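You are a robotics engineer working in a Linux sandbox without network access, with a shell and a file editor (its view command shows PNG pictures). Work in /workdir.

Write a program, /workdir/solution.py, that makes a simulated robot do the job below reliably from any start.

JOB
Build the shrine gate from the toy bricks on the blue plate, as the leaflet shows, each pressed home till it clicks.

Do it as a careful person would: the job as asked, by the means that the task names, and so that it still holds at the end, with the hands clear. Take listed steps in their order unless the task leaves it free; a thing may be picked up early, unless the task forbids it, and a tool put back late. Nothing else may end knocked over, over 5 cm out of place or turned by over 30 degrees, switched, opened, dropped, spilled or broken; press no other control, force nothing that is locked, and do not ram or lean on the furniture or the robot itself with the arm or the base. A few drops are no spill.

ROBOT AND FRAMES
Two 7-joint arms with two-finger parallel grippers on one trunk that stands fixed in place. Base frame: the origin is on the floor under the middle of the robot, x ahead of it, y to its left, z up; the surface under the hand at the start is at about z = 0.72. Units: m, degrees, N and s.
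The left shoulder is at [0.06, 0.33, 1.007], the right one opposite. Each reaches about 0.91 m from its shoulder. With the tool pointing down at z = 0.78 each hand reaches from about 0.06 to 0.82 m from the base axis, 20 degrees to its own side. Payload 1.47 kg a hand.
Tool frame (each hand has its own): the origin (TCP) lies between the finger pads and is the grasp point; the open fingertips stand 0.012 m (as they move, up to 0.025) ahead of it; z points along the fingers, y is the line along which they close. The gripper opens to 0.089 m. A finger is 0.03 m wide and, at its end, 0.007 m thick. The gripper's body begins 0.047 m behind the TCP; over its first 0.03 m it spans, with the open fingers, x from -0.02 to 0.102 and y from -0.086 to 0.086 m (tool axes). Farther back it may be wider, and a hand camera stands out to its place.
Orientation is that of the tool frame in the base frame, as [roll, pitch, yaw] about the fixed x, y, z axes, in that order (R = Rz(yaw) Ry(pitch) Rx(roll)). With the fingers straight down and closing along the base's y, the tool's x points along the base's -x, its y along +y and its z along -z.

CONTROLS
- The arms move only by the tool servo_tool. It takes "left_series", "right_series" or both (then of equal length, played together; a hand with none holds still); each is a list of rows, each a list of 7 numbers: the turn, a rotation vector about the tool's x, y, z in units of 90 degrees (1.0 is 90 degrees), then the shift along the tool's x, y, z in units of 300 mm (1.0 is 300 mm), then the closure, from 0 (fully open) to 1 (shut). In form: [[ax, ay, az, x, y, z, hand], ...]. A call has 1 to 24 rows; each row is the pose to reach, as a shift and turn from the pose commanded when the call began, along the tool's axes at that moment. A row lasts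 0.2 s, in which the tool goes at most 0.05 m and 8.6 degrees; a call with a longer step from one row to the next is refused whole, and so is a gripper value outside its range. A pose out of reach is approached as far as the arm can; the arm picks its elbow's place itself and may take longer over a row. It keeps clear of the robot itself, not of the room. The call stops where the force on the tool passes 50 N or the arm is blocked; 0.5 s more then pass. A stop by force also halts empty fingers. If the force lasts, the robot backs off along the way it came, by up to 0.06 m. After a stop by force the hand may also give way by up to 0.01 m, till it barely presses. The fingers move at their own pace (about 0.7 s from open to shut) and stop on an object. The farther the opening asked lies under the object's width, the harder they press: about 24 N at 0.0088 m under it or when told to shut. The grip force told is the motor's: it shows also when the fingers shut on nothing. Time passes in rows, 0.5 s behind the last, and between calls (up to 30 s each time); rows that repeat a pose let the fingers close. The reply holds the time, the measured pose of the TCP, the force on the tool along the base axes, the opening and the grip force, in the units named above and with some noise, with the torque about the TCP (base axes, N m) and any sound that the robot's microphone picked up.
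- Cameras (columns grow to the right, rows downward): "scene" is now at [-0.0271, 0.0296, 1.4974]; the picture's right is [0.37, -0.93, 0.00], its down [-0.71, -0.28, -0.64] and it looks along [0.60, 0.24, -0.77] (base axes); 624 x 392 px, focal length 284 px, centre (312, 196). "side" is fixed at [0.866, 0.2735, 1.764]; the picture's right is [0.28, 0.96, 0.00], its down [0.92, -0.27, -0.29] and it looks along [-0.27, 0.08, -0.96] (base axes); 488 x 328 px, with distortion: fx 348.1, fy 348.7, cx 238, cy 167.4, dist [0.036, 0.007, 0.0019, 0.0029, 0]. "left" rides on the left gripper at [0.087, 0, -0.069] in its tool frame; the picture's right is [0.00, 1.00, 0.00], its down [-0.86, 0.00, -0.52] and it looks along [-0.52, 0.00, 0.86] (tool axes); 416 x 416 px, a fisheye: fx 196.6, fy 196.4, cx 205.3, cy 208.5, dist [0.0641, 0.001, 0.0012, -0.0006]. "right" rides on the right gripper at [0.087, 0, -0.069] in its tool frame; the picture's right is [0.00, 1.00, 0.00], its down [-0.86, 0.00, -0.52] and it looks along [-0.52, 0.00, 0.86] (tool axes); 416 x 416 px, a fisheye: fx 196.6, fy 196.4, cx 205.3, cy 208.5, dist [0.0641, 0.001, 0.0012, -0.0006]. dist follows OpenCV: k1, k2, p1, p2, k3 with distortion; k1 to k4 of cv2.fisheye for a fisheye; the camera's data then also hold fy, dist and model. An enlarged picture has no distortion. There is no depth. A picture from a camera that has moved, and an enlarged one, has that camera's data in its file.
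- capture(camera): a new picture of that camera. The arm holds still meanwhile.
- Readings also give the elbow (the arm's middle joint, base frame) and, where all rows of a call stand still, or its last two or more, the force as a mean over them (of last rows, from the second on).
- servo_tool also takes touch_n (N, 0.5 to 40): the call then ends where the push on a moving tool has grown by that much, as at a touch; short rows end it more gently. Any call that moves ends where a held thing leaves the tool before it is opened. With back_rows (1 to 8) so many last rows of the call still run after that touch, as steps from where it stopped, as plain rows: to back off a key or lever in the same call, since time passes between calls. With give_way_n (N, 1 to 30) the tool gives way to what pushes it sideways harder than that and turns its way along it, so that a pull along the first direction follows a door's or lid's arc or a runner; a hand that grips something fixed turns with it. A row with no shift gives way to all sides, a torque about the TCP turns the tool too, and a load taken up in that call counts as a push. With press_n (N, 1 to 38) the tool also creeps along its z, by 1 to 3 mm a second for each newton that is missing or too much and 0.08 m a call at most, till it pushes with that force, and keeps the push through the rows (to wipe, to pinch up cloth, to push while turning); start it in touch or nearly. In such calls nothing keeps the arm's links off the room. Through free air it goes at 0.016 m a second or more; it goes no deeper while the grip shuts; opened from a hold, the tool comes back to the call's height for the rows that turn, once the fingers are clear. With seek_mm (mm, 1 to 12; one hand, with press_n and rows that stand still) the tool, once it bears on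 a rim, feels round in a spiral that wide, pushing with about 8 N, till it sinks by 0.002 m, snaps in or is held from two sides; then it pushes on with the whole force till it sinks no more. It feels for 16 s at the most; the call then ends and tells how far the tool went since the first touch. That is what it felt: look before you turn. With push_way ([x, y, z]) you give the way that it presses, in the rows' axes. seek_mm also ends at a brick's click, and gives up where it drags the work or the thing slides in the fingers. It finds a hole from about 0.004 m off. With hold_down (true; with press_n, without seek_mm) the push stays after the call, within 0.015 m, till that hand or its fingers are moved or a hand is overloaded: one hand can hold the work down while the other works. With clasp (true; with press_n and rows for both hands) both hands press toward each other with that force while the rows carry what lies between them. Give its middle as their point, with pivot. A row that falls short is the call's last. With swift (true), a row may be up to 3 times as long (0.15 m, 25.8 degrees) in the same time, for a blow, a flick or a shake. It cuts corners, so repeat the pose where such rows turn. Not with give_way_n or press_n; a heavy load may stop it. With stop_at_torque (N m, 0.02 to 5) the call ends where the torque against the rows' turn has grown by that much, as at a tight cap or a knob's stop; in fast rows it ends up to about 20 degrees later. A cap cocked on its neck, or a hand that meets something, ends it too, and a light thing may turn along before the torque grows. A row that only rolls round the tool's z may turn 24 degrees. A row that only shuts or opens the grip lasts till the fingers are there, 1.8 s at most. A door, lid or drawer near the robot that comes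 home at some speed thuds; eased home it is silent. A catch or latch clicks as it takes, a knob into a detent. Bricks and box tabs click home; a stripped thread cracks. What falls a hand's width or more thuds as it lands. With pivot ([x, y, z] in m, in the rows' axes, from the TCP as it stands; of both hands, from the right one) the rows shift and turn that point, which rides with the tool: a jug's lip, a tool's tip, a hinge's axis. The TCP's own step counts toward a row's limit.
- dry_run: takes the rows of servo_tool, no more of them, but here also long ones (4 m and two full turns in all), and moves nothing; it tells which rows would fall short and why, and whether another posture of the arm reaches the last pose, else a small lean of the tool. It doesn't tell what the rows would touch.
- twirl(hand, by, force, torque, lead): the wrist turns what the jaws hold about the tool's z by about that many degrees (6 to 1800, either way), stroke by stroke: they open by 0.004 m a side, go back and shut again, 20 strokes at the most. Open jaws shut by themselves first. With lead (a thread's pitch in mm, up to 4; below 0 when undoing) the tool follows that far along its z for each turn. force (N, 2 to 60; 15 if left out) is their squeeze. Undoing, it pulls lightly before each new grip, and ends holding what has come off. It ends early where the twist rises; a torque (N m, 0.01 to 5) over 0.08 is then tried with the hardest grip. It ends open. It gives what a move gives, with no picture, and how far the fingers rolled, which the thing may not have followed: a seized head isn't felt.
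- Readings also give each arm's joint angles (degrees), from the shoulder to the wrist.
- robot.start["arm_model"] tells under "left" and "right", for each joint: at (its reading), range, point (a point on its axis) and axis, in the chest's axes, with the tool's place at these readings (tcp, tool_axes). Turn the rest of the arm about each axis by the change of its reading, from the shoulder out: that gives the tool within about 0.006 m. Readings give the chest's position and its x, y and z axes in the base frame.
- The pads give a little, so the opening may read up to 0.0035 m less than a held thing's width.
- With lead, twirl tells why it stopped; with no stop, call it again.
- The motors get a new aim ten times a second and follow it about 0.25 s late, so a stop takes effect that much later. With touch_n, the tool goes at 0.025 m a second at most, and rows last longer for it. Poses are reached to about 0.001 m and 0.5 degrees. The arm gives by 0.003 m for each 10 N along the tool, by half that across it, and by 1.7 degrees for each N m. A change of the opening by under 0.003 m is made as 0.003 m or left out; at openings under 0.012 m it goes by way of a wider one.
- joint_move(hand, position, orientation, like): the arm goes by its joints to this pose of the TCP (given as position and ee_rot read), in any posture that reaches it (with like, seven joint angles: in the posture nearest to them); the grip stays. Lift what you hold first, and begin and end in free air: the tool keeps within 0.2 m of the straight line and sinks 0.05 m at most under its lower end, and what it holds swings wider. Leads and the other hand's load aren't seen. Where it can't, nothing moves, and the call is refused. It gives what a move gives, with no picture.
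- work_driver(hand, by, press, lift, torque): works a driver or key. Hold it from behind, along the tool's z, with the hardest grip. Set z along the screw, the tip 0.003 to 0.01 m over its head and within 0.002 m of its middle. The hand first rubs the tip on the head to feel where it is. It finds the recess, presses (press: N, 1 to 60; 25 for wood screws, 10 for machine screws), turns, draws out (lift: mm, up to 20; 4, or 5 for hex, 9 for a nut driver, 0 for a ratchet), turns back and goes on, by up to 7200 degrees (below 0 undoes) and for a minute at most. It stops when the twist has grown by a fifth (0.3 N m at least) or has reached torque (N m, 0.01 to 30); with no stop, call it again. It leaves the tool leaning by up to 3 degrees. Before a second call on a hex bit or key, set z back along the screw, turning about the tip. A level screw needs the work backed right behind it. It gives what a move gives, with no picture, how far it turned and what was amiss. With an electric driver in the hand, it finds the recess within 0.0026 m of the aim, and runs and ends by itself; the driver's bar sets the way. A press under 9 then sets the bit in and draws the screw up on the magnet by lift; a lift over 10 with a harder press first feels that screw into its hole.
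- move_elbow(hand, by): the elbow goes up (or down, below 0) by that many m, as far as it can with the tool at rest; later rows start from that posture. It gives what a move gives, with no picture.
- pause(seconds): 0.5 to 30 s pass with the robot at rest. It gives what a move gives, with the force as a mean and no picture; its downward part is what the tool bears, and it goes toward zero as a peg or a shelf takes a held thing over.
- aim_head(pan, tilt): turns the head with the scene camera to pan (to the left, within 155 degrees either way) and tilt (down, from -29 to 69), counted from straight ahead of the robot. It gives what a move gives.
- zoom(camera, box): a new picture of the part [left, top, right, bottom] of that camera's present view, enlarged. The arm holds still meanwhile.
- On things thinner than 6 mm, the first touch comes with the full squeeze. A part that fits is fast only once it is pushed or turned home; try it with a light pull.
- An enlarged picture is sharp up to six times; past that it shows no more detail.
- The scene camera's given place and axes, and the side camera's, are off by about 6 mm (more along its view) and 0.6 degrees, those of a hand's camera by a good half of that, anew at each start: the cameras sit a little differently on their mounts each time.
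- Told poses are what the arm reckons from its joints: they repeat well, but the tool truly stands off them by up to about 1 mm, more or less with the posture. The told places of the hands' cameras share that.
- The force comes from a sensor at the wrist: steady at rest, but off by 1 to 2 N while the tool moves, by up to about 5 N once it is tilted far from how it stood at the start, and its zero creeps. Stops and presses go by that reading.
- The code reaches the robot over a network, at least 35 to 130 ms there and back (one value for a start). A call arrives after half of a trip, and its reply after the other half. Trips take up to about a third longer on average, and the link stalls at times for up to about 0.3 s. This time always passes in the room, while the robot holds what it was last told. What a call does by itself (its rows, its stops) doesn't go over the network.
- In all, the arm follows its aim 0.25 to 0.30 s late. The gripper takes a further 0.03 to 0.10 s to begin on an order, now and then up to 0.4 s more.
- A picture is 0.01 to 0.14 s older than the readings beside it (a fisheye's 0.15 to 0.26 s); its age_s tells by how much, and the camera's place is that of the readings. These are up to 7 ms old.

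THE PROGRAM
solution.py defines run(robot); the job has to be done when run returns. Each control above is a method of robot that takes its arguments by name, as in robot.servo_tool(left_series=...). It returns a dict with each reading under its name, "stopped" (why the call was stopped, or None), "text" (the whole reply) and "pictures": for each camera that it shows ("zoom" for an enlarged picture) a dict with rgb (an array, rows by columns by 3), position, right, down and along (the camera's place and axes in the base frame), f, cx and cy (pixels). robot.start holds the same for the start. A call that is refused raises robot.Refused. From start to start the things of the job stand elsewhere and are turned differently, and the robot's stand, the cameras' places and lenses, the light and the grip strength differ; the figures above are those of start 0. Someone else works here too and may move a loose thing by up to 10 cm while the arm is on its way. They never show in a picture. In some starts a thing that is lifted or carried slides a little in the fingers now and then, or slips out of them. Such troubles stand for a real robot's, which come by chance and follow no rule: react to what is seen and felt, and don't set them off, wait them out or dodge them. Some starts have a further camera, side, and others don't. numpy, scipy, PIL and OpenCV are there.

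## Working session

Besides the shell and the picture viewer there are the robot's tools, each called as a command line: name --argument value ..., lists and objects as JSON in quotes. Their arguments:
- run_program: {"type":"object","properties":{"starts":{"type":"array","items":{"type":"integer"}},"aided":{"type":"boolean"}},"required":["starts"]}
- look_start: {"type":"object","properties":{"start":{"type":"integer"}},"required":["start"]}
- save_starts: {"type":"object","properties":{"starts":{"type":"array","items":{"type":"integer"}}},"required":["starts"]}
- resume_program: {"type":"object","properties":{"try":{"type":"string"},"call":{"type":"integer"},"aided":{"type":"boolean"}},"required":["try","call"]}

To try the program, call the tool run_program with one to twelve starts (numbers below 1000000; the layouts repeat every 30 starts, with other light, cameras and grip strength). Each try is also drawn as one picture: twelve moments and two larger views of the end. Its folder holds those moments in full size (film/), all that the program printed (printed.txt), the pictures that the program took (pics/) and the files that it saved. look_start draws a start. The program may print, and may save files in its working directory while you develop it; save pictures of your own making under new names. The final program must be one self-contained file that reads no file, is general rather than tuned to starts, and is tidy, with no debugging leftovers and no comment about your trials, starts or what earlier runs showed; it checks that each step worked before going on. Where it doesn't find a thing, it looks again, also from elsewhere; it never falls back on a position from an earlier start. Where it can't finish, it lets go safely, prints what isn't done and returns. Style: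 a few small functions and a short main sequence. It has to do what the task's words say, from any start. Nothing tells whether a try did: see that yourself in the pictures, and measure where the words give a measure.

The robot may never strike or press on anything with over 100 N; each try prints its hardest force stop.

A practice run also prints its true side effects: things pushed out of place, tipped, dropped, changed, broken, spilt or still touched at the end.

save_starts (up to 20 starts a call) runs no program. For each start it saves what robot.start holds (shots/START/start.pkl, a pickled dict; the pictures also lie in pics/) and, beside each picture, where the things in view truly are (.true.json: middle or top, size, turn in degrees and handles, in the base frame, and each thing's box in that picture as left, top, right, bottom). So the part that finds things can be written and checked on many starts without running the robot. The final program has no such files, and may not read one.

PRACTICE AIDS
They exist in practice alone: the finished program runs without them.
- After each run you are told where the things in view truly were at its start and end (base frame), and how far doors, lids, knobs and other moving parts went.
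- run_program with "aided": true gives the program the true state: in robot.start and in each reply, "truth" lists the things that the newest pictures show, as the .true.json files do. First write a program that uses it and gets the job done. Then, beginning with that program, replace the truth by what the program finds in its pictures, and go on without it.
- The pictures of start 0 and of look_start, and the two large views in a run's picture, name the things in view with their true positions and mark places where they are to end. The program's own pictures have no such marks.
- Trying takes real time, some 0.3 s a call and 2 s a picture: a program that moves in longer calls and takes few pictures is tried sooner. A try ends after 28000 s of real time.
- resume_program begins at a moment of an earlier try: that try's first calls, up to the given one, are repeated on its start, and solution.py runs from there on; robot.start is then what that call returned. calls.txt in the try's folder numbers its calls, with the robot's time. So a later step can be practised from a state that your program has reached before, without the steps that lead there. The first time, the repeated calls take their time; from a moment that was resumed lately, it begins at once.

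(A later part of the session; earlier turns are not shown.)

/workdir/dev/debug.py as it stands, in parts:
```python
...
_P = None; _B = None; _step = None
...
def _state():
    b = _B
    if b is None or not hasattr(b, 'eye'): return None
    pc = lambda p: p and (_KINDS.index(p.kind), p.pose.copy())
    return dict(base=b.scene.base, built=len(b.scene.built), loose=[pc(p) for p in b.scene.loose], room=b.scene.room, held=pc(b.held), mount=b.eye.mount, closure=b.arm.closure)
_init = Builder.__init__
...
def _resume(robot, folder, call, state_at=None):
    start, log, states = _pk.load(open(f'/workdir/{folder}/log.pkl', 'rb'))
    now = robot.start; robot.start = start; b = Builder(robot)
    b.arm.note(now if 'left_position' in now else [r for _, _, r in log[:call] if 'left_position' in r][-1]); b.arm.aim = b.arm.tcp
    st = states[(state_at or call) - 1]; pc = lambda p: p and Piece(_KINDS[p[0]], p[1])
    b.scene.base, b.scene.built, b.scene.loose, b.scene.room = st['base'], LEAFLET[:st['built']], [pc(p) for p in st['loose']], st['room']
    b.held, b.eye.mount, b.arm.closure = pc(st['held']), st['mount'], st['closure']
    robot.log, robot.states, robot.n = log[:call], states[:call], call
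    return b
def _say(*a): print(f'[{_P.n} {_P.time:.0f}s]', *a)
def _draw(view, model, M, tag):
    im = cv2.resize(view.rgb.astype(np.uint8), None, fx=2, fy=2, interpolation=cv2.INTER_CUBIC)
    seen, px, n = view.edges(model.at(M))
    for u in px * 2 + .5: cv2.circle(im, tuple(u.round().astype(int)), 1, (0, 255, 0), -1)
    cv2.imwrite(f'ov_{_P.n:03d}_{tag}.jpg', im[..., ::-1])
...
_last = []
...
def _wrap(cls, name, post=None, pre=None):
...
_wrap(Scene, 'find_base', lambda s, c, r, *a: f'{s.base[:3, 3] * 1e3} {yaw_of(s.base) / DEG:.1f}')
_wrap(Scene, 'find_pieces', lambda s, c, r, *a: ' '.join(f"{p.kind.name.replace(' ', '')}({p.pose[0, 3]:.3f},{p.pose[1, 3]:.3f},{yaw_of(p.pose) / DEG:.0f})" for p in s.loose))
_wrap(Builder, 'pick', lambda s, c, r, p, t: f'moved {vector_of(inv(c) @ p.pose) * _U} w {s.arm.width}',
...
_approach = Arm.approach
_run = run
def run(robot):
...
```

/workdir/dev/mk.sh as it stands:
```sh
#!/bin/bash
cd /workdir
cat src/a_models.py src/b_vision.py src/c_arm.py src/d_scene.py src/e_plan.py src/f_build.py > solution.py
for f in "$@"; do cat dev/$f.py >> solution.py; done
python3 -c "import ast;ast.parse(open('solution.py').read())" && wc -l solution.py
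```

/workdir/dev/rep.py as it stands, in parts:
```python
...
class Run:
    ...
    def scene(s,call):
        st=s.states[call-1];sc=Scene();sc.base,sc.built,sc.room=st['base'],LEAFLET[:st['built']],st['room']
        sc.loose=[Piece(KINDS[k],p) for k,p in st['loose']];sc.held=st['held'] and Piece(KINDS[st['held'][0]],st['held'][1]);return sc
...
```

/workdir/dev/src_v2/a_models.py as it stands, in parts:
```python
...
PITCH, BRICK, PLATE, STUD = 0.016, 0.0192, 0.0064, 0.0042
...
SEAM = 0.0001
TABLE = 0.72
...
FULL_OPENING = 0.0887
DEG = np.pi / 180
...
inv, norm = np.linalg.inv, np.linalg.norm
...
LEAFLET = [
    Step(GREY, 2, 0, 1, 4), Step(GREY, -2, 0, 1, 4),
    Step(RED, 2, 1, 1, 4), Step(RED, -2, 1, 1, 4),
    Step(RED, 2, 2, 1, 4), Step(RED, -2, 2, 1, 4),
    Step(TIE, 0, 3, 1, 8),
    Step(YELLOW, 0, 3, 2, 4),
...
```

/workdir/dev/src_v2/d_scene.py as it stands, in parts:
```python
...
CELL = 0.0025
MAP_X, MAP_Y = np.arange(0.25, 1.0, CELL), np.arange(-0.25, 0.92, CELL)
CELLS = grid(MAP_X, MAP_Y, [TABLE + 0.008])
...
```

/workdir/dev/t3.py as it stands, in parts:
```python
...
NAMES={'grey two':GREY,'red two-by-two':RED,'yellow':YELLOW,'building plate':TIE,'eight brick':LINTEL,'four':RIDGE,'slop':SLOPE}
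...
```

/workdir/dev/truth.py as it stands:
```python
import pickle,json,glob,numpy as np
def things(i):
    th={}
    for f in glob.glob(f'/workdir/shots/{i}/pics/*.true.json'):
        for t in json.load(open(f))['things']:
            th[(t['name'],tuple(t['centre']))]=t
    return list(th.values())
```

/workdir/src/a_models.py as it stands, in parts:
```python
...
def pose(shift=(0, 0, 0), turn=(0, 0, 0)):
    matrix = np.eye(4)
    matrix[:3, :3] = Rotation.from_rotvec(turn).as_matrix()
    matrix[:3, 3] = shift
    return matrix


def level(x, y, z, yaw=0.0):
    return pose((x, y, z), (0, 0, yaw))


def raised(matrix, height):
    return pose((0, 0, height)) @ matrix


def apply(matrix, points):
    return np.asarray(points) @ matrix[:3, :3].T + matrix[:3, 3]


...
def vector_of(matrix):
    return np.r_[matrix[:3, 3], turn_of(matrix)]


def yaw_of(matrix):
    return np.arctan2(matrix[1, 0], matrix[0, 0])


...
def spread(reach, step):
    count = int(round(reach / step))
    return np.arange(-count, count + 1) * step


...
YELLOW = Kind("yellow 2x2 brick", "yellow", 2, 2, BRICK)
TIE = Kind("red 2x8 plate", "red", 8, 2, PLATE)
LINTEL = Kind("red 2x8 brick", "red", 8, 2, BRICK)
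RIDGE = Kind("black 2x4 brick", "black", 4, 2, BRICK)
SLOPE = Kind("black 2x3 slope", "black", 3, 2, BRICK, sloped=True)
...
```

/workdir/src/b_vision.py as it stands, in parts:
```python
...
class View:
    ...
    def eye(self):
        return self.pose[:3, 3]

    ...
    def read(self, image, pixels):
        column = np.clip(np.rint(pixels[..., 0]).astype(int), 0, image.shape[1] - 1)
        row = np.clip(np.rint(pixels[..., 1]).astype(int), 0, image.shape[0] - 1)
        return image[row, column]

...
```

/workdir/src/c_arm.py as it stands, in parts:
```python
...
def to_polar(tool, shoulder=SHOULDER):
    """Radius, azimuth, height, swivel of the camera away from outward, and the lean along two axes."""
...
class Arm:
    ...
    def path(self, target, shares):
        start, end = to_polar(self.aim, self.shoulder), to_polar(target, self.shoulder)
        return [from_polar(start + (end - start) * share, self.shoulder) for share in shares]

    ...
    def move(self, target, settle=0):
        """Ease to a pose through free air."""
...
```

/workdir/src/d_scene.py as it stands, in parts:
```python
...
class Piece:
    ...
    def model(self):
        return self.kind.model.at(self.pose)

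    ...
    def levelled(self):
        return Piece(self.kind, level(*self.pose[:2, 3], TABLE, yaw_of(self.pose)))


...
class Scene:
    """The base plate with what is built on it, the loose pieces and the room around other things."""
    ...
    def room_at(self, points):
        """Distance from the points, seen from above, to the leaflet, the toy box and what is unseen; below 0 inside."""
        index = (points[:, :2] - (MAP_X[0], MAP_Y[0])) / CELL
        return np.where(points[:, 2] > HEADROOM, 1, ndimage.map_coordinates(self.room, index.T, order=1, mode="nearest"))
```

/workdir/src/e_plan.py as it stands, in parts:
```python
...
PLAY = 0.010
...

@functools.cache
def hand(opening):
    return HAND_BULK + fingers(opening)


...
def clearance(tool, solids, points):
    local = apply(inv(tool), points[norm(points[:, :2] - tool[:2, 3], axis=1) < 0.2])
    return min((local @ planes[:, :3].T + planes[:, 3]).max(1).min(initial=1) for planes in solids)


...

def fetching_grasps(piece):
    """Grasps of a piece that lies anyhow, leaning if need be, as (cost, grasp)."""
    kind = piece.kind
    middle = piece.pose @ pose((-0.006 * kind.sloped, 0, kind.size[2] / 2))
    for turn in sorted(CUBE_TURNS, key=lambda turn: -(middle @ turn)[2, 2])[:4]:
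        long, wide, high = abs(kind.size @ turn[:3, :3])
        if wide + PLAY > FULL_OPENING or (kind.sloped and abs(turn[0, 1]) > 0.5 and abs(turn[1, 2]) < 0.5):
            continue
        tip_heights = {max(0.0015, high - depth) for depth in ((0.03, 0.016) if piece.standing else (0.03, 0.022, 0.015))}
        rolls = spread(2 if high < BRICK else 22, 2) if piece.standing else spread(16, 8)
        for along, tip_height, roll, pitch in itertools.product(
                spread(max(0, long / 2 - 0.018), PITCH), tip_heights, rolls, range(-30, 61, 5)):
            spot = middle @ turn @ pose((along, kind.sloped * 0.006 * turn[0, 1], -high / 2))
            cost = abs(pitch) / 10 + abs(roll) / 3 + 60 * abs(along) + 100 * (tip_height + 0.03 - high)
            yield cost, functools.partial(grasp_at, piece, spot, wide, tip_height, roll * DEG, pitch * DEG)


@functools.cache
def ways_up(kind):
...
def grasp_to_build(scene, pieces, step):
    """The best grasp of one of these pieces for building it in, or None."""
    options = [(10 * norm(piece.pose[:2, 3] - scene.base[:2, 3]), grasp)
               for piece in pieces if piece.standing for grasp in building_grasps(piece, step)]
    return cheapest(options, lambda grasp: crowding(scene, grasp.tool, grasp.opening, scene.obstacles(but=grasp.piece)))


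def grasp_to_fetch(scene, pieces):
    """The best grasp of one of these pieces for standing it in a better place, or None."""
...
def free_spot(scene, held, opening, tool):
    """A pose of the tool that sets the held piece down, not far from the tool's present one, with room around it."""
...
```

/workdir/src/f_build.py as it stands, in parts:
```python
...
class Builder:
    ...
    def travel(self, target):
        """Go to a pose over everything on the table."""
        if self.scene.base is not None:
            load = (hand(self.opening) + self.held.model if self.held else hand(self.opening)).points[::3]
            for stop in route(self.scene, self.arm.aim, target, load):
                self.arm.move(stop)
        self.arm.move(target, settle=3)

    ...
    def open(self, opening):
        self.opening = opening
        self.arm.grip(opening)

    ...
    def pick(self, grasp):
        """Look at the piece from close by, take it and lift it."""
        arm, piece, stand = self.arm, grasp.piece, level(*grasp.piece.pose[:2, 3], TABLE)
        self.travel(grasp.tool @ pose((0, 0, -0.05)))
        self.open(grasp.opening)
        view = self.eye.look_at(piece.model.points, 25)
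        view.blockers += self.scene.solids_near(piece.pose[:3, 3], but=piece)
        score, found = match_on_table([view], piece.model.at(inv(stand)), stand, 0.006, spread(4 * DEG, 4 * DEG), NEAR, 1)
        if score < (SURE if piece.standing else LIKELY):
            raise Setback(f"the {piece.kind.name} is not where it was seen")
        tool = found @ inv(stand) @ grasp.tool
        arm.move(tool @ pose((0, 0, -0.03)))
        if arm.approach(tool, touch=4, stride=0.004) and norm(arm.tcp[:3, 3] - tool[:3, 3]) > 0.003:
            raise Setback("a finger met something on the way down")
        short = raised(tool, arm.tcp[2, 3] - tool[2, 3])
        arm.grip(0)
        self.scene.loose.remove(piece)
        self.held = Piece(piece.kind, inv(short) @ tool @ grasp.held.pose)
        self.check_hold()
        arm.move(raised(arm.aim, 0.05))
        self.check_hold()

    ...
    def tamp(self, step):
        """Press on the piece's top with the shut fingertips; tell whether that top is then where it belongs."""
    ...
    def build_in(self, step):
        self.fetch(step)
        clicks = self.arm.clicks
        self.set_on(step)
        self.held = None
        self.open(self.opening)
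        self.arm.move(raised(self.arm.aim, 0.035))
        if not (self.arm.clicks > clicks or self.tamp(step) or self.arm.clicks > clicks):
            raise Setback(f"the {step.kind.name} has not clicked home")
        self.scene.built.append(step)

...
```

```bash
cd /workdir; python3 - <<'E'
p='src/e_plan.py';s=open(p).read()
a=s.index('def fetching_grasps');b=s.index('@functools.cache\ndef ways_up')
s=s[:a]+'''def fetching_grasps(piece):
    """Grasps of a piece that lies anyhow, leaning if need be, as (cost, maker of the grasp)."""
    kind = piece.kind
    middle = piece.pose @ pose((0, 0, kind.size[2] / 2))
    for turn in sorted(CUBE_TURNS, key=lambda turn: -(middle @ turn)[2, 2])[:4]:
        long, wide, high = abs(kind.size @ turn[:3, :3])
        if wide > (kind.width + SEAM if turn[2, 2] > 0.5 else FULL_OPENING - PLAY):
            continue
        tip_heights = {max(0.0015, high - 0.03), max(0.003, high - 0.02), max(0.003, high - 0.015)}
        rolls = spread(2 if high < BRICK else 22, 2) if piece.standing else spread(16, 8)
        for along, tip_height, roll, pitch in itertools.product(
                spread(max(0, long / 2 - 0.018), PITCH), tip_heights, rolls, range(-30, 61, 5)):
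            spot = (along - 0.006 * kind.sloped * turn[0, 0], 0, -high / 2)
            cost = abs(pitch) / 10 + abs(roll) / 3 + 60 * abs(along) + 100 * tip_height
            yield cost, functools.partial(grasp_at, piece, middle @ turn @ pose(spot), wide, tip_height, roll * DEG, pitch * DEG)


'''+s[b:]
open(p,'w').write(s)
p='src/f_build.py';s=open(p).read()
s=s.replace('''        self.travel(grasp.tool @ pose((0, 0, -0.05)))
        self.open(grasp.opening)
''','''        self.open(grasp.opening)
        self.travel(grasp.tool @ pose((0, 0, -0.05)))
''')
s=s.replace('self.arm.move(raised(self.arm.aim, 0.035))','self.arm.move(raised(self.arm.aim, 0.045))')
open(p,'w').write(s)
E
cat > dev/t11.py <<'E'
import sys;sys.path.insert(0,'dev')
from t3 import *
from multiprocessing import Pool
PU=np.array([1e3,1/DEG,1e3,1/DEG,1/DEG,1/DEG])
def scene_of(i):
    sc=Scene();big=np.zeros((len(MAP_X),len(MAP_Y)),bool)
    for t in things(i):
        M=level(*t['centre'][:2],TABLE,t['yaw']*DEG);k=[v for n,v in NAMES.items() if n in t['name']]
        if 'blue' in t['name']: sc.base=M
        elif k: sc.loose.append(Piece(k[0],M))
        else: big|=(abs(apply(inv(M),CELLS)[:,:2])<np.array(t['size'][:2])/2).all(1).reshape(big.shape)
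    sc.room=(ndimage.distance_transform_edt(~big)-ndimage.distance_transform_edt(big))*CELL
    return sc
def f(i):
    sc=scene_of(i);out=[];t0=time.process_time();minroom=1
    for step in LEAFLET:
        for _ in range(4):
            wanted=[p for p in sc.loose if p.kind is step.kind]
            g=grasp_to_build(sc,wanted,step)
            if g: break
            nb=[p for p in sc.loose if p not in wanted and any(clearance(o.pose,o.kind.model.solids,p.model.points)<0.025 for o in wanted)]
            g=grasp_to_fetch(sc,wanted) or grasp_to_fetch(sc,nb)
            if not g: return i,out,'FAIL',step.kind.name
            sc.loose.remove(g.piece);T=free_spot(sc,g.held,g.opening,g.tool);P=Piece(g.piece.kind,T@g.held.pose)
            sc.loose.append(P.levelled());a,b=to_polar(g.tool)*PU,to_polar(T)*PU
            out.append(f"{g.piece.kind.name.split()[1]} r{a[0]:.0f} sw{a[3]:.0f} ({a[4]:.0f},{a[5]:.0f})>r{b[0]:.0f} t{np.degrees(np.arccos(min(1,P.pose[2,2]))):.0f}")
        else: return i,out,'LOOP'
        minroom=min(minroom,sc.room_at(apply(g.tool,hand(g.opening).points)).min())
        sc.loose.remove(g.piece);sc.built.append(step)
    return i,'; '.join(out),round(minroom*1e3),round(time.process_time()-t0)
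if __name__=='__main__':
    with Pool(2) as p:
        for r in p.imap(f,range(30)): print(*r,flush=True)
E
OMP_NUM_THREADS=1 timeout 560 python3 dev/t11.py
```

```text
0  -13 1
1 2x2 r717 sw-31 (-5,-9)>r650 t0; 2x2 r733 sw-9 (-2,-10)>r650 t0; 2x3 r714 sw54 (8,-6)>r650 t0 15 3
2 2x8 r778 sw-84 (2,-22)>r650 t0; 2x3 r725 sw-77 (-4,-7)>r650 t0 70 4
3 2x2 r708 sw-27 (-2,-4)>r650 t0; 2x2 r727 sw-2 (-0,-10)>r630 t0; 2x8 r736 sw-34 (-8,-12)>r650 t0; 2x3 r725 sw65 (18,-8)>r650 t0 -1 3
4 2x4 r553 sw-84 (-20,-0)>r650 t0; 2x3 r744 sw45 (9,-12)>r650 t0 -19 28
5 2x2 r744 sw-38 (-12,-16)>r610 t0; 2x8 r723 sw-48 (-7,-7)>r650 t0 22 3
6 2x2 r726 sw14 (2,-10)>r630 t0; 2x2 r753 sw43 (17,-18)>r650 t0; 2x8 r702 sw-89 (0,-2)>r650 t0; 2x3 r701 sw78 (5,-1)>r650 t0 66 5
7 2x2 r742 sw30 (8,-13)>r650 t0; 2x3 r771 sw38 (16,-20)>r650 t0 -22 2
8 2x2 r713 sw-17 (-1,-5)>r650 t0; 2x2 r751 sw14 (4,-15)>r650 t0; 2x8 r700 sw-90 (0,-2)>r650 t0 -2 3
9 2x2 r736 sw26 (7,-13)>r650 t0; 2x2 r734 sw-38 (-9,-12)>r650 t0; 2x3 r732 sw44 (10,-11)>r650 t0 22 2
10 2x8 r745 sw79 (-2,-12)>r650 t0; 2x3 r748 sw-82 (-3,-13)>r650 t0 11 2
11 2x2 r714 sw38 (6,-8)>r650 t0; 2x2 r744 sw1 (0,-15)>r630 t0; 2x3 r707 sw65 (9,-4)>r650 t0 -5 2
12 2x2 r709 sw29 (2,-4)>r650 t0; 2x2 r735 sw35 (9,-12)>r550 t0; 2x8 r742 sw65 (16,-12)>r650 t0; 2x3 r763 sw73 (5,-16)>r650 t0 40 4
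13 2x3 r759 sw44 (17,-18)>r650 t0 -4 1
14 2x2 r735 sw-11 (-2,-10)>r630 t0; 2x3 r726 sw71 (3,-7)>r650 t0 9 1
15 ['2x2 r560 sw45 (-14,14)>r610 t0', '2x2 r729 sw38 (6,-8)>r650 t0'] FAIL red 2x2 brick
16 2x2 r736 sw-35 (-9,-12)>r650 t0; 2x2 r702 sw-59 (-4,-3)>r650 t0; 2x8 r717 sw-86 (0,-6)>r590 t0; 2x3 r719 sw82 (-1,-6)>r650 t0 7 3
17 2x2 r702 sw-29 (-2,-4)>r650 t0; 2x2 r734 sw-6 (-1,-10)>r650 t0; 2x8 r753 sw85 (-1,-14)>r650 t0; 2x3 r757 sw-88 (0,-16)>r650 t0 71 3
18 2x8 r744 sw83 (-1,-12)>r650 t0; 2x3 r752 sw-85 (1,-14)>r650 t0 36 2
19 2x8 r715 sw68 (14,-6)>r650 t0; 2x3 r724 sw78 (4,-7)>r650 t0 -10 2
20 2x8 r700 sw-41 (-3,-4)>r650 t0; 2x3 r701 sw-55 (-4,-3)>r650 t0; 2x3 r761 sw-70 (-10,-16)>r650 t0 15 2
21 2x2 r753 sw-34 (-11,-17)>r650 t0; 2x3 r752 sw73 (1,-15)>r650 t0 29 2
22 2x8 r765 sw-64 (-19,-18)>r630 t0; 2x3 r754 sw41 (13,-15)>r650 t0 5 2
23 2x2 r710 sw-28 (-2,-4)>r650 t0; 2x2 r716 sw-9 (-1,-5)>r650 t0; 2x2 r699 sw-30 (-2,-4)>r650 t0; 2x8 r714 sw-29 (-2,-4)>r650 t0; 2x3 r775 sw89 (-0,-20)>r650 t0 28 3
24 2x2 r713 sw-42 (-7,-7)>r650 t0; 2x2 r755 sw26 (9,-18)>r650 t0; 2x2 r719 sw13 (2,-10)>r650 t0; 2x2 r732 sw-28 (-5,-9)>r650 t0; 2x4 r550 sw-76 (-0,0)>r590 t0 -12 3
25 2x8 r714 sw-66 (-14,-6)>r630 t0; 2x3 r734 sw55 (16,-12)>r650 t0 21 2
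26 2x2 r718 sw-22 (-4,-9)>r650 t0; 2x8 r761 sw-80 (3,-16)>r650 t0; 2x3 r717 sw55 (8,-6)>r650 t0 44 3
27 2x8 r756 sw-49 (-19,-16)>r650 t0; 2x3 r758 sw71 (15,-16)>r650 t0 -2 2
28 2x2 r719 sw-12 (-2,-10)>r650 t0; 2x8 r761 sw87 (-1,-16)>r650 t0; 2x3 r725 sw39 (6,-8)>r650 t0 115 3
29 2x2 r701 sw37 (3,-4)>r650 t0; 2x2 r749 sw-6 (-2,-15)>r650 t0; 2x8 r773 sw-39 (-19,-23)>r650 t0; 2x3 r730 sw-71 (-13,-9)>r650 t0 -13 3
```

```bash
cd /workdir; python3 - <<'E'
p='dev/debug.py';s=open(p).read()
s=s.replace("mount=b.eye.mount, closure=b.arm.closure)","mount=b.eye.mount, closure=b.arm.closure, opening=b.opening)")
s=s.replace("st['mount'], st['closure']\n","st['mount'], st['closure']; b.opening = st['opening']\n")
a=s.index("_wrap(Scene, 'find_pieces'");b=s.index("_run = run")
s=s[:a]+'''_PU = [1e3, 1 / DEG, 1e3, 1 / DEG, 1 / DEG, 1 / DEG]
def _pp(p): return f"{p.kind.name.replace(' ', '')}({p.pose[0, 3]:.3f},{p.pose[1, 3]:.3f}," + (f"{yaw_of(p.pose) / DEG:.0f})" if p.standing else f"z{p.pose[2, 3]:.3f},up{p.pose[2, :3]})")
_wrap(Scene, 'find_pieces', lambda s, c, r, *a: ' '.join(map(_pp, s.loose)))
_wrap(Scene, 'trace_of', lambda s, c, r, v, col: f'{col} {r}')
def _fallen(s, c, r, views, kinds, place):
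    if r:
        print('fallen', _P.n, _pp(s.loose[-1]), max(_last))
        for k in (1, 3, 5): _draw(views[k], s.loose[-1].kind.model, s.loose[-1].pose, f'fallen{k}')
    m = max(_last); _last.clear(); return f'{r} {m}'
_wrap(Scene, 'add_fallen', _fallen)
_wrap(Builder, 'pick', lambda s, c, r, g: f'w {s.arm.width}',
      lambda s, g: _say('PICK', _pp(g.piece), 'polar', to_polar(g.tool) * _PU, 'open', g.opening))
_wrap(Builder, 'sight', lambda s, c, r, *a: f'held {vector_of(s.held.pose @ inv(c[0])) * _U} base {vector_of(inv(c[1]) @ s.scene.base) * _U}',
      lambda s, *a: (s.held.pose.copy(), s.scene.base.copy()))
_wrap(Builder, 'tamp', lambda s, c, r, *a: (print('tamp', _P.n, r, 'clicks', s.arm.clicks - c), r)[1], lambda s, *a: s.arm.clicks)
def _pre_build(s, st):
    global _step
    _step = st; _say('==== STEP', LEAFLET.index(st), st.kind.name)
_wrap(Builder, 'build_in', None, _pre_build)
_wrap(Builder, 'put_down', lambda s, c, r, *a: f'{s.scene.loose[-1].pose[:2, 3] * 1e3} polar {to_polar(s.arm.tcp) * _PU}')
_wrap(Builder, 'recover', None, lambda s: print('  recover at', _P.n, 'step', len(s.scene.built)))
'''+s[b:]
open(p,'w').write(s)
E
cat > dev/x_tamp.py <<'E'

_bi = Builder.build_in
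def _bi2(s, step):
    _bi(s, step)
    if step.kind in (TIE, LINTEL, RIDGE, SLOPE, YELLOW):
        s.tamp(step); s.arm.move(raised(s.arm.aim, 0.02))
Builder.build_in = _bi2
E
dev/mk.sh debug x_tamp
```

```text
1269 solution.py
```

run_program --starts '[0,1,4,7]' --aided true

```text
start 0: the program ran to its end; ended at 1255 s after 764 calls; force stops 1, the hardest at 50 N; side effects: none; picture: runs/018_start0/film.png
truly, at the start (base frame, m): blue base plate middle [0.696, 0.366, 0.725], turned 110.0 degrees; grey two-by-two brick middle [0.549, 0.57, 0.732], turned -62.0 degrees; grey two-by-two brick middle [0.653, -0.012, 0.732], turned -119.0 degrees; red two-by-two brick middle [0.557, 0.437, 0.732], turned -73.0 degrees; red two-by-two brick middle [0.61, 0.609, 0.732], turned -119.0 degrees; red two-by-two brick middle [0.602, 0.275, 0.732], turned -95.0 degrees; red two-by-two brick middle [0.483, 0.258, 0.732], turned -110.0 degrees; red two-by-eight building plate middle [0.463, 0.069, 0.725], turned -79.0 degrees; yellow two-by-two brick middle [0.517, 0.516, 0.732], turned -93.0 degrees; red two-by-two brick middle [0.705, 0.507, 0.732], turned -84.0 degrees; red two-by-two brick middle [0.646, 0.521, 0.732], turned 101.0 degrees; red two-by-eight brick middle [0.698, 0.097, 0.732], turned 76.0 degrees; black two-by-four brick middle [0.626, 0.199, 0.732], turned -108.0 degrees; black two-by-three sloped brick middle [0.7, 0.21, 0.732], turned -64.0 degrees; black two-by-three sloped brick middle [0.698, 0.567, 0.732], turned 86.0 degrees; leaflet middle [0.378, 0.575, 0.853], turned 91.0 degrees
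truly, at the end (base frame, m): blue base plate middle [0.688, 0.36, 0.725], turned 109.0 degrees; grey two-by-two brick middle [0.698, 0.329, 0.738], turned -161.0 degrees; grey two-by-two brick middle [0.677, 0.39, 0.738], turned -71.0 degrees; red two-by-two brick middle [0.677, 0.39, 0.757], turned -161.0 degrees; red two-by-two brick middle [0.698, 0.329, 0.802], turned 109.0 degrees; red two-by-two brick middle [0.698, 0.329, 0.776], turned -71.0 degrees; red two-by-two brick middle [0.677, 0.39, 0.802], turned 19.0 degrees; red two-by-eight building plate middle [0.688, 0.36, 0.789], turned -71.0 degrees; yellow two-by-two brick middle [0.688, 0.36, 0.802], turned -161.0 degrees; red two-by-two brick middle [0.677, 0.39, 0.777], turned -71.0 degrees; red two-by-two brick middle [0.698, 0.329, 0.757], turned 19.0 degrees; red two-by-eight brick middle [0.688, 0.36, 0.821], turned 109.0 degrees; black two-by-four brick middle [0.688, 0.36, 0.841], turned -71.0 degrees; black two-by-three sloped brick middle [0.669, 0.413, 0.841], turned 109.0 degrees; black two-by-three sloped brick middle [0.706, 0.307, 0.841], turned -71.0 degrees; leaflet middle [0.378, 0.575, 0.853], turned 91.0 degrees
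Setback: the left arm did not get where it should.
  recover at 33 step 0
fallen 57 grey2x2brick(0.684,0.399,z0.731,up[0. 0. 1.]) 81
tamp 286 True clicks 0
tamp 326 True clicks 0
tamp 423 True clicks 1
tamp 448 True clicks 0
tamp 499 False clicks 0
Setback: the black 2x4 brick has not clicked home.
  recover at 499 step 11
fallen 523 black2x4brick(0.687,0.365,z0.833,up[ 0.   -0.01  1.  ]) 74
tamp 590 True clicks 0
tamp 633 False clicks 0
Setback: the black 2x3 slope has not clicked home.
  recover at 633 step 12
fallen 658 black2x3slope(0.668,0.419,z0.833,up[0.01 0.   1.  ]) 69
tamp 727 True clicks 1
tamp 761 True clicks 1
The shrine gate is built.

start 1: the program ran to its end; ended at 417 s after 250 calls; force stops 2, the hardest at 50 N; side effects: none; picture: runs/018_start1/film.png
truly, at the start (base frame, m): blue base plate middle [0.691, 0.347, 0.725], turned 75.0 degrees; grey two-by-two brick middle [0.629, 0.567, 0.732], turned -98.0 degrees; grey two-by-two brick middle [0.715, 0.034, 0.732], turned -55.0 degrees; red two-by-two brick middle [0.557, 0.438, 0.732], turned -65.0 degrees; red two-by-two brick middle [0.645, 0.689, 0.732], turned -111.0 degrees; red two-by-two brick middle [0.576, 0.291, 0.732], turned -67.0 degrees; red two-by-two brick middle [0.498, 0.208, 0.732], turned -91.0 degrees; red two-by-eight building plate middle [0.481, 0.092, 0.725], turned -81.0 degrees; yellow two-by-two brick middle [0.533, 0.525, 0.732], turned -93.0 degrees; red two-by-two brick middle [0.784, 0.461, 0.732], turned -89.0 degrees; red two-by-two brick middle [0.714, 0.494, 0.732], turned 80.0 degrees; red two-by-eight brick middle [0.701, 0.146, 0.732], turned 97.0 degrees; black two-by-four brick middle [0.63, 0.189, 0.732], turned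 -74.0 degrees; black two-by-three sloped brick middle [0.591, 0.087, 0.732], turned -94.0 degrees; black two-by-three sloped brick middle [0.739, 0.566, 0.732], turned 73.0 degrees; leaflet middle [0.35, 0.468, 0.853], turned 106.0 degrees
truly, at the end (base frame, m): blue base plate middle [0.591, 0.33, 0.725], turned 90.0 degrees; grey two-by-two brick middle [0.591, 0.362, 0.738], turned -180.0 degrees; grey two-by-two brick middle [0.591, 0.298, 0.738], turned -90.0 degrees; red two-by-two brick middle [0.591, 0.362, 0.777], turned 0.0 degrees; red two-by-two brick middle [0.645, 0.689, 0.732], turned -111.0 degrees; red two-by-two brick middle [0.591, 0.362, 0.757], turned 0.0 degrees; red two-by-two brick middle [0.591, 0.298, 0.777], turned 0.0 degrees; red two-by-eight building plate middle [0.59, 0.33, 0.789], turned -90.0 degrees; yellow two-by-two brick middle [0.533, 0.525, 0.732], turned -93.0 degrees; red two-by-two brick middle [0.784, 0.461, 0.732], turned -89.0 degrees; red two-by-two brick middle [0.591, 0.298, 0.757], turned 0.0 degrees; red two-by-eight brick middle [0.701, 0.146, 0.732], turned 97.0 degrees; black two-by-four brick middle [0.63, 0.189, 0.732], turned -74.0 degrees; black two-by-three sloped brick middle [0.591, 0.087, 0.732], turned -94.0 degrees; black two-by-three sloped brick middle [0.739, 0.566, 0.732], turned 73.0 degrees; leaflet middle [0.35, 0.468, 0.853], turned 106.0 degrees
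Setback: the base plate is not where it was seen.
  recover at 198 step 6
Setback: the left arm did not get where it should.
  recover at 202 step 6
Setback: the left arm did not get where it should.
  recover at 203 step 6
Setback: the left arm did not get where it should.
  recover at 205 step 6
Setback: the left arm did not get where it should.
  recover at 208 step 6
Setback: the left arm did not get where it should.
  recover at 211 step 6
fallen 242 red2x8plate(0.490,0.340,z0.754,up[ 0.86 -0.2  -0.48]) 58
Setback: the red 2x8 plate is not where it was seen.
Not done (gave up after 7 tries). Still to be built in: red 2x8 plate, yellow 2x2 brick, red 2x2 brick, red 2x

start 4: the program ran to its end; ended at 424 s after 279 calls; force stops 3, the hardest at 56 N; side effects: gate is still touched; picture: runs/018_start4/film.png
truly, at the start (base frame, m): blue base plate middle [0.698, 0.368, 0.725], turned 101.0 degrees; grey two-by-two brick middle [0.601, 0.579, 0.732], turned -108.0 degrees; grey two-by-two brick middle [0.547, 0.134, 0.732], turned -71.0 degrees; red two-by-two brick middle [0.541, 0.429, 0.732], turned -92.0 degrees; red two-by-two brick middle [0.58, 0.659, 0.732], turned -69.0 degrees; red two-by-two brick middle [0.551, 0.333, 0.732], turned -85.0 degrees; red two-by-two brick middle [0.682, 0.233, 0.732], turned -72.0 degrees; red two-by-eight building plate middle [0.455, 0.141, 0.725], turned -93.0 degrees; yellow two-by-two brick middle [0.565, 0.494, 0.732], turned -108.0 degrees; red two-by-two brick middle [0.7, 0.494, 0.732], turned -77.0 degrees; red two-by-two brick middle [0.672, 0.557, 0.732], turned 106.0 degrees; red two-by-eight brick middle [0.71, 0.101, 0.732], turned 76.0 degrees; black two-by-four brick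 middle [0.61, 0.404, 0.732], turned -74.0 degrees; black two-by-three sloped brick middle [0.607, 0.189, 0.732], turned -70.0 degrees; black two-by-three sloped brick middle [0.799, 0.466, 0.732], turned 55.0 degrees; leaflet middle [0.411, 0.485, 0.853], turned 91.0 degrees
truly, at the end (base frame, m): blue base plate middle [0.638, 0.331, 0.956], turned 148.0 degrees; grey two-by-two brick middle [0.612, 0.348, 0.97], turned -122.0 degrees; grey two-by-two brick middle [0.666, 0.314, 0.968], turned 58.0 degrees; red two-by-two brick middle [0.541, 0.429, 0.732], turned -92.0 degrees; red two-by-two brick middle [0.667, 0.313, 1.007], turned -122.0 degrees; red two-by-two brick middle [0.551, 0.333, 0.732], turned -85.0 degrees; red two-by-two brick middle [0.666, 0.313, 0.987], turned 58.0 degrees; red two-by-eight building plate middle [0.64, 0.33, 1.02], turned -32.0 degrees; yellow two-by-two brick middle [0.64, 0.33, 1.033], turned -122.0 degrees; red two-by-two brick middle [0.612, 0.348, 0.989], turned -122.0 degrees; red two-by-two brick middle [0.613, 0.347, 1.008], turned 58.0 degrees; red two-by-eight brick middle [0.71, 0.101, 0.732], turned 76.0 degrees; black two-by-four brick middle [0.61, 0.404, 0.732], turned -74.0 degrees; black two-by-three sloped brick middle [0.607, 0.189, 0.732], turned -70.0 degrees; black two-by-three sloped brick middle [0.799, 0.466, 0.732], turned 55.0 degrees; leaflet middle [0.411, 0.485, 0.853], turned 91.0 degrees
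tamp 241 True clicks 0
Setback: the base plate is not where it was seen.
  recover at 266 step 7
Setback: the left arm did not get where it should.
  recover at 270 step 7
Setback: the left arm did not get where it should.
  recover at 271 step 7
Setback: the left arm did not get where it should.
  recover at 272 step 7
Setback: the left arm did not get where it should.
  recover at 273 step 7
Setback: the left arm did not get where it should.
  recover at 274 step 7
Setback: the left arm did not get where it should.
Not done (gave up after 7 tries). Still to be built in: yellow 2x2 brick, red 2x2 brick, red 2x2 brick, red 2x

start 7: the program ran to its end; ended at 845 s after 564 calls; force stops 0; side effects: none; picture: runs/018_start7/film.png
truly, at the start (base frame, m): blue base plate middle [0.63, 0.331, 0.725], turned 98.0 degrees; grey two-by-two brick middle [0.735, 0.468, 0.732], turned -90.0 degrees; grey two-by-two brick middle [0.566, -0.002, 0.732], turned -102.0 degrees; red two-by-two brick middle [0.55, 0.425, 0.732], turned -80.0 degrees; red two-by-two brick middle [0.638, 0.62, 0.732], turned -108.0 degrees; red two-by-two brick middle [0.532, 0.338, 0.732], turned -78.0 degrees; red two-by-two brick middle [0.542, 0.148, 0.732], turned -114.0 degrees; red two-by-eight building plate middle [0.444, 0.132, 0.725], turned -95.0 degrees; yellow two-by-two brick middle [0.62, 0.559, 0.732], turned -103.0 degrees; red two-by-two brick middle [0.803, 0.396, 0.732], turned -55.0 degrees; red two-by-two brick middle [0.579, 0.479, 0.732], turned 79.0 degrees; red two-by-eight brick middle [0.675, 0.122, 0.732], turned 83.0 degrees; black two-by-four brick middle [0.526, 0.26, 0.732], turned -99.0 degrees; black two-by-three sloped brick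 middle [0.611, 0.092, 0.732], turned -96.0 degrees; black two-by-three sloped brick middle [0.802, 0.575, 0.732], turned 56.0 degrees; leaflet middle [0.381, 0.434, 0.853], turned 91.0 degrees
truly, at the end (base frame, m): blue base plate middle [0.619, 0.332, 0.725], turned 97.0 degrees; grey two-by-two brick middle [0.615, 0.364, 0.738], turned -173.0 degrees; grey two-by-two brick middle [0.624, 0.3, 0.738], turned 8.0 degrees; red two-by-two brick middle [0.624, 0.3, 0.757], turned -172.0 degrees; red two-by-two brick middle [0.624, 0.3, 0.777], turned -82.0 degrees; red two-by-two brick middle [0.615, 0.364, 0.802], turned 98.0 degrees; red two-by-two brick middle [0.615, 0.364, 0.777], turned -173.0 degrees; red two-by-eight building plate middle [0.62, 0.332, 0.789], turned -83.0 degrees; yellow two-by-two brick middle [0.62, 0.332, 0.802], turned -172.0 degrees; red two-by-two brick middle [0.624, 0.3, 0.802], turned -173.0 degrees; red two-by-two brick middle [0.615, 0.364, 0.757], turned 97.0 degrees; red two-by-eight brick middle [0.62, 0.332, 0.821], turned 97.0 degrees; black two-by-four brick middle [0.62, 0.332, 0.841], turned -83.0 degrees; black two-by-three sloped brick middle [0.613, 0.388, 0.841], turned 98.0 degrees; black two-by-three sloped brick middle [0.627, 0.276, 0.841], turned -83.0 degrees; leaflet middle [0.381, 0.434, 0.853], turned 91.0 degrees
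tamp 254 True clicks 0
tamp 293 True clicks 0
tamp 405 True clicks 1
tamp 428 True clicks 0
tamp 469 True clicks 0
tamp 509 True clicks 0
tamp 561 True clicks 0
The shrine gate is built.
```

```bash
cd /workdir; show(){ awk -v a=$2 -v b=$3 '{ if (match($0,/^\[[0-9]+/)) n=substr($0,2,RLENGTH-1)+0; if (n>=a && n<=b) print }' runs/$1/dbg.txt | cut -c1-${4:-190}; }; declare -f show > dev/show.sh; show 018_start0 22 36; echo; show 018_start0 392 424; echo; show 018_start0 462 500
```

```text
[23 46s] calibrate rms 0.12 [-1.52  0.32  1.29 -0.1   0.16  0.01] [] cpu 0.0
[23 46s] find_base [695.73 367.01 720.  ] 110.0 [72] cpu 4.5
[23 46s] find_pieces red2x2brick(0.646,0.522,101) black2x3slope(0.698,0.568,86) red2x2brick(0.704,0.508,96) red2x2brick(0.602,0.275,86) black2x4brick(0.626,0.200,72) grey2x2brick(0.653,-0.01
[23 46s] ==== STEP 0 grey 2x2 brick
[23 46s] PICK grey2x2brick(0.653,-0.011,61) polar [684.62 -29.9  750.67   0.77   0.     0.  ] open 0.042
[24 60s]      z=0.8503  F [0.1, -0.1, -0.1] w 0.042  
[29 70s]     4 z=0.7506  F [0.1, -0.2, -0.2] w 0.042  
[30 71s]      z=0.7517  F [-0.2, -0.2, 2.2] w 0.0317  
[31 72s] pick w 0.0317 [88] cpu 0.2
[33 78s]      z=0.8015  F [0.2, -0.1, -0.1] w 0.0  the held thing left t 
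Setback: the left arm did not get where it should.
  recover at 33 step 0
[36 86s]      z=1.0689  F [-0.1, 0.2, -0.2] w 0.0889  

[393 635s]     2 z=0.8438 off [ 0.23 -0.34  3.9 ] tilt [-0.08  0.1 ] yaw -0.1 F [0.5, -0.4, 0.0] w 0.0317  the force on the tool 
[394 636s]     L z=0.8437 off [ 0.2  -0.17  3.8 ] tilt [-0.08  0.2 ] yaw -0.1 F [1.2, 0.5, 4.3] w 0.0317  
[395 637s]     L z=0.8435 off [ 0.23 -0.18  3.6 ] tilt [-0.08  0.4 ] yaw -0.1 F [0.8, 1.1, 9.2] w 0.0317  
[396 638s]     L z=0.8434 off [ 0.21 -0.25  3.5 ] tilt [0.02 0.7 ] yaw -0.1 F [-0.3, 0.5, 15.7] w 0.0317  
[397 639s]     L z=0.8432 off [ 0.13 -0.13  3.3 ] tilt [0.12 0.9 ] yaw -0.1 F [-1.3, 0.9, 20.7] w 0.0317  
[398 640s]     L z=0.8430 off [ 0.16 -0.2   3.1 ] tilt [0.12 1.2 ] yaw -0.1 F [-3.2, 1.3, 25.3] w 0.0317  
[399 641s]     L z=0.8422 off [-0.01 -0.54  2.31] tilt [0.32 1.5 ] yaw 0.0 F [-3.3, 1.0, 29.5] w 0.0317  
[400 642s]     L z=0.8381 off [-0.07 -0.47 -1.79] tilt [0.32 1.6 ] yaw 0.0 F [-1.8, 0.9, 30.0] w 0.0317  
[401 643s]     L z=0.8386 off [-1.13 -0.09 -1.3 ] tilt [0.22 0.  ] yaw -0.1 F [-0.2, 0.4, 0.7] w 0.0317  
[402 644s]      z=0.8378  F [0.2, -0.2, -0.3] w 0.0425  
[404 647s]      z=0.8835  F [0.0, -0.2, -0.2] w 0.0  
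[406 652s]     2 z=0.8571  F [-0.1, -0.1, 0.4] w 0.0  the force on the tool 
[407 653s]     L z=0.8570  F [0.0, -0.7, 4.3] w 0.0  
[408 654s]     L z=0.8570  F [-0.9, -0.3, 9.0] w 0.0  
[409 655s]     L z=0.8568  F [-2.6, 0.3, 14.9] w 0.0  
[410 656s]     L z=0.8567  F [-0.5, 0.3, 19.1] w 0.0  
[411 657s]     L z=0.8565  F [-0.9, 0.5, 24.0] w 0.0  
[412 658s]     L z=0.8565  F [-1.5, 0.2, 28.7] w 0.0  
[413 659s]     L z=0.8564  F [-3.1, 0.8, 33.7] w 0.0  
[414 660s]     L z=0.8564  F [-3.5, 0.4, 38.6] w 0.0  
[415 661s]     L z=0.8567  F [-0.2, 0.2, 0.4] w 0.0  
[418 667s]     2 z=0.8572  F [-0.1, -0.2, 0.1] w 0.0  the force on the tool 
[419 668s]     L z=0.8571  F [-0.5, -0.7, 4.6] w 0.0  
[420 669s]     L z=0.8570  F [-1.3, -0.3, 9.8] w 0.0  
[421 670s]     L z=0.8567  F [-0.5, 0.6, 14.9] w 0.0  click
[422 671s]     L z=0.8569  F [0.3, 0.1, 0.1] w 0.0  
tamp 423 True clicks 1
[423 672s] tamp True [] cpu 0.1
[424 673s]      z=0.8711  F [0.1, 0.0, -0.4] w 0.0  

[462 727s] sight held [-1.07  0.63 -0.   -0.   -0.26  0.01] base [-0.73  1.91  0.    0.    0.   -0.22] [79, 73, 46, 54, 36, 33] cpu 0.7
[464 732s]     4 z=0.8673 off [0.27 0.28 7.69] tilt [-0.14 -0.  ] yaw 0.2 F [0.0, 0.0, -0.4] w 0.0317  
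[465 732s] sight held [ 0.02 -0.03 -0.    0.   -0.28  0.01] base [ 1.23 -0.33  0.    0.    0.   -0.28] [80, 60] cpu 0.5
[467 734s]     2 z=0.8639 off [-0.19 -0.4   4.3 ] tilt [ 0.13 -0.  ] yaw -0.0 F [-0.1, -0.1, 0.1] w 0.0317  the force on the tool 
[468 736s]     L z=0.8637 off [-0.31 -0.54  4.11] tilt [0.53 0.2 ] yaw -0.0 F [0.2, -0.3, 4.5] w 0.0317  
[469 736s]     L z=0.8636 off [-0.24 -0.58  4.02] tilt [0.63 0.4 ] yaw -0.0 F [-0.5, 0.0, 9.4] w 0.0317  
[470 738s]     L z=0.8636 off [-0.32 -0.52  4.02] tilt [0.73 0.7 ] yaw -0.0 F [-0.5, 0.4, 15.6] w 0.0317  
[471 738s]     L z=0.8638 off [-0.22 -0.18  4.2 ] tilt [ 0.13 -0.  ] yaw -0.0 F [-0.4, -0.2, 0.4] w 0.0317  
[473 740s] sight held [ 0.46 -0.26 -0.    0.    0.02 -0.01] base [0.2  0.07 0.   0.   0.   0.06] [82, 64] cpu 0.4
[475 743s]     2 z=0.8639 off [0.49 0.08 4.3 ] tilt [ 0.12 -0.  ] yaw -0.1 F [-0.2, 0.1, 0.1] w 0.0317  the force on the tool 
[476 744s]     L z=0.8640 off [ 0.32 -0.06  4.4 ] tilt [0.02 0.2 ] yaw -0.1 F [-0.5, 0.4, 5.0] w 0.0317  
[477 745s]     L z=0.8639 off [ 0.28 -0.05  4.31] tilt [0.32 0.3 ] yaw -0.2 F [-0.7, 0.2, 9.3] w 0.0317  
[478 746s]     L z=0.8636 off [ 0.36 -0.09  4.01] tilt [0.42 0.5 ] yaw -0.2 F [-1.4, 0.5, 14.2] w 0.0317  
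[479 747s]     L z=0.8635 off [ 0.28 -0.27  3.91] tilt [0.32 0.7 ] yaw -0.2 F [-2.8, 0.4, 20.7] w 0.0317  
[480 748s]     L z=0.8630 off [ 0.37 -0.33  3.41] tilt [0.22 1.  ] yaw -0.2 F [-2.7, -0.4, 25.2] w 0.0317  
[481 749s]     L z=0.8628 off [ 0.42 -0.55  3.22] tilt [0.12 1.4 ] yaw -0.1 F [-2.0, 0.3, 29.8] w 0.0317  
[482 750s]     L z=0.8606 off [ 0.37 -0.29  1.02] tilt [0.22 1.5 ] yaw -0.1 F [-1.8, -0.3, 31.8] w 0.0319  
[483 751s]     L z=0.8519 off [ 0.62  1.02 -7.67] tilt [0.12 1.9 ] yaw -0.1 F [-1.4, 0.3, 27.7] w 0.0317  
[484 752s]     L z=0.8520 off [ 0.39  0.08 -7.6 ] tilt [-0.28 -0.  ] yaw -0.1 F [-0.3, -0.5, 0.8] w 0.0317  
[485 753s]      z=0.8519  F [0.0, -0.2, -0.1] w 0.0425  
[487 755s]      z=0.8974  F [-0.1, 0.1, -0.4] w 0.0  
[489 760s]     2 z=0.8802  F [-0.2, 0.1, 0.3] w 0.0  the force on the tool 
[490 761s]     L z=0.8801  F [-0.9, 0.1, 4.9] w 0.0  
[491 762s]     L z=0.8801  F [0.1, -0.5, 9.3] w 0.0  
[492 763s]     L z=0.8800  F [-1.8, -0.4, 15.2] w 0.0  
[493 764s]     L z=0.8800  F [-2.8, 0.0, 19.8] w 0.0  
[494 765s]     L z=0.8799  F [-0.5, -0.2, 24.0] w 0.0  
[495 766s]     L z=0.8799  F [-3.1, -0.4, 28.9] w 0.0  
[496 767s]     L z=0.8798  F [-2.2, -0.6, 33.5] w 0.0  
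[497 768s]     L z=0.8798  F [-3.5, -0.4, 38.1] w 0.0  
[498 769s]     L z=0.8802  F [-0.2, 0.0, 0.3] w 0.0  
tamp 499 False clicks 0
[499 770s] tamp False [] cpu 0.1
Setback: the black 2x4 brick has not clicked home.
  recover at 499 step 11
```

```bash
cd /workdir; . dev/show.sh; grep -n "sight\|find_base\|STEP" runs/018_start0/dbg.txt | sed -n '28,70p' | cut -d: -f2- | cut -c1-170; ls runs/018_start0/ | grep ov_4[67]; python3 - <<'E'
import cv2,numpy as np
ims=[cv2.imread(f'runs/018_start0/ov_{n}.jpg') for n in ('462_2','465_1','465_2')]
print([i.shape for i in ims])
cv2.imwrite('dev/m1.png',np.hstack([cv2.resize(i,(660,660),interpolation=cv2.INTER_AREA) for i in ims]))
E
```

```text
[287 487s] ==== STEP 7 yellow 2x2 brick
[300 509s] sight held [-0.87 -0.5   1.36  0.   -0.05  0.02] base [-0.64  1.39  0.    0.    0.   -0.13] [70, 94, 72, 72, 45, 41] cpu 0.3
[303 512s] sight held [-0.08  0.19 -0.    0.   -0.23  0.02] base [0.26 0.16 0.   0.   0.   0.08] [78, 81] cpu 0.2
[327 542s] ==== STEP 8 red 2x2 brick
[338 561s] sight held [-0.62  0.54  0.    0.    0.12 -0.13] base [ 1.14  1.69  0.    0.    0.   -0.06] [75, 58, 44, 43, 29, 30] cpu 0.4
[341 565s] sight held [ 0.13  0.1   0.    0.    0.09 -0.15] base [-2.27 -0.55  0.    0.    0.    0.29] [76, 70] cpu 0.4
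[351 576s] ==== STEP 9 red 2x2 brick
[363 596s] sight held [-0.46 -0.5   0.    0.   -0.07 -0.12] base [ 0.93  0.83  0.    0.    0.   -0.47] [69, 86, 55, 53, 46, 41] cpu 0.5
[366 600s] sight held [-0.06  0.39  0.    0.   -0.23 -0.02] base [ 0.82 -0.07  0.    0.    0.   -0.14] [66, 62] cpu 0.3
[376 611s] ==== STEP 10 red 2x8 brick
[388 628s] sight held [ 0.58 -0.34  0.    0.   -0.04 -0.1 ] base [-0.71  0.18  0.    0.    0.    0.07] [83, 91, 42, 47, 48, 49] cpu 0.5
[391 632s] sight held [-0.23  0.3   0.    0.   -0.04 -0.  ] base [-0.01  0.26  0.    0.    0.    0.04] [82, 88] cpu 0.3
[449 705s] ==== STEP 11 black 2x4 brick
[462 727s] sight held [-1.07  0.63 -0.   -0.   -0.26  0.01] base [-0.73  1.91  0.    0.    0.   -0.22] [79, 73, 46, 54, 36, 33] cpu 0.7
[465 732s] sight held [ 0.02 -0.03 -0.    0.   -0.28  0.01] base [ 1.23 -0.33  0.    0.    0.   -0.28] [80, 60] cpu 0.5
[473 740s] sight held [ 0.46 -0.26 -0.    0.    0.02 -0.01] base [0.2  0.07 0.   0.   0.   0.06] [82, 64] cpu 0.4
[512 786s] find_base [689.04 362.62 720.  ] 108.9 [64] cpu 9.8
[523 812s] ==== STEP 11 black 2x4 brick
[550 883s] find_base [689.24 362.62 720.  ] 108.9 [69] cpu 8.6
[563 917s] sight held [ 0.93 -0.55  0.    0.   -0.34  0.05] base [-0.16  0.1   0.    0.    0.   -0.02] [76, 89, 62, 54, 45, 36] cpu 0.7
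[566 921s] sight held [-0.7  -0.03 -0.    0.   -0.19  0.  ] base [0.3  0.27 0.   0.   0.   0.3 ] [77, 85] cpu 0.4
[591 951s] ==== STEP 12 black 2x3 slope
[604 974s] sight held [-3.18  0.18  2.06  0.    0.15 -0.09] base [-1.23  1.16  0.    0.    0.    0.32] [47, 73, 37, 40, 38, 37] cpu 0.4
[607 977s] sight held [-1.04  0.31  1.09  0.    0.11 -0.29] base [-0.45 -0.71  0.    0.    0.    0.45] [44, 54] cpu 0.4
[647 1026s] find_base [687.96 361.47 720.  ] 109.4 [64] cpu 8.0
[658 1053s] ==== STEP 12 black 2x3 slope
[685 1128s] find_base [688.06 361.57 720.  ] 109.4 [69] cpu 8.2
[698 1162s] sight held [-0.43 -0.36  0.   -0.   -0.12 -0.03] base [ 0.21 -0.15  0.    0.    0.   -0.07] [66, 87, 44, 46, 35, 28] cpu 0.6
[701 1166s] sight held [ 0.33  0.01  0.    0.   -0.32  0.19] base [ 0.23  0.28  0.    0.    0.   -0.06] [61, 83] cpu 0.2
[728 1199s] ==== STEP 13 black 2x3 slope
[741 1225s] sight held [ 0.6  -0.52  5.72  0.   -0.07 -0.09] base [-1.64  0.15  0.    0.    0.   -0.04] [44, 69, 35, 41, 40, 37] cpu 0.7
[744 1229s] sight held [-0.21 -0.16  0.    0.    0.05  0.02] base [0.13 0.09 0.   0.   0.   0.1 ] [42, 58] cpu 0.4
ov_462_1.jpg
ov_462_2.jpg
ov_465_1.jpg
ov_465_2.jpg
ov_473_1.jpg
ov_473_2.jpg
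[(832, 832, 3), (832, 832, 3), (832, 832, 3)]
```

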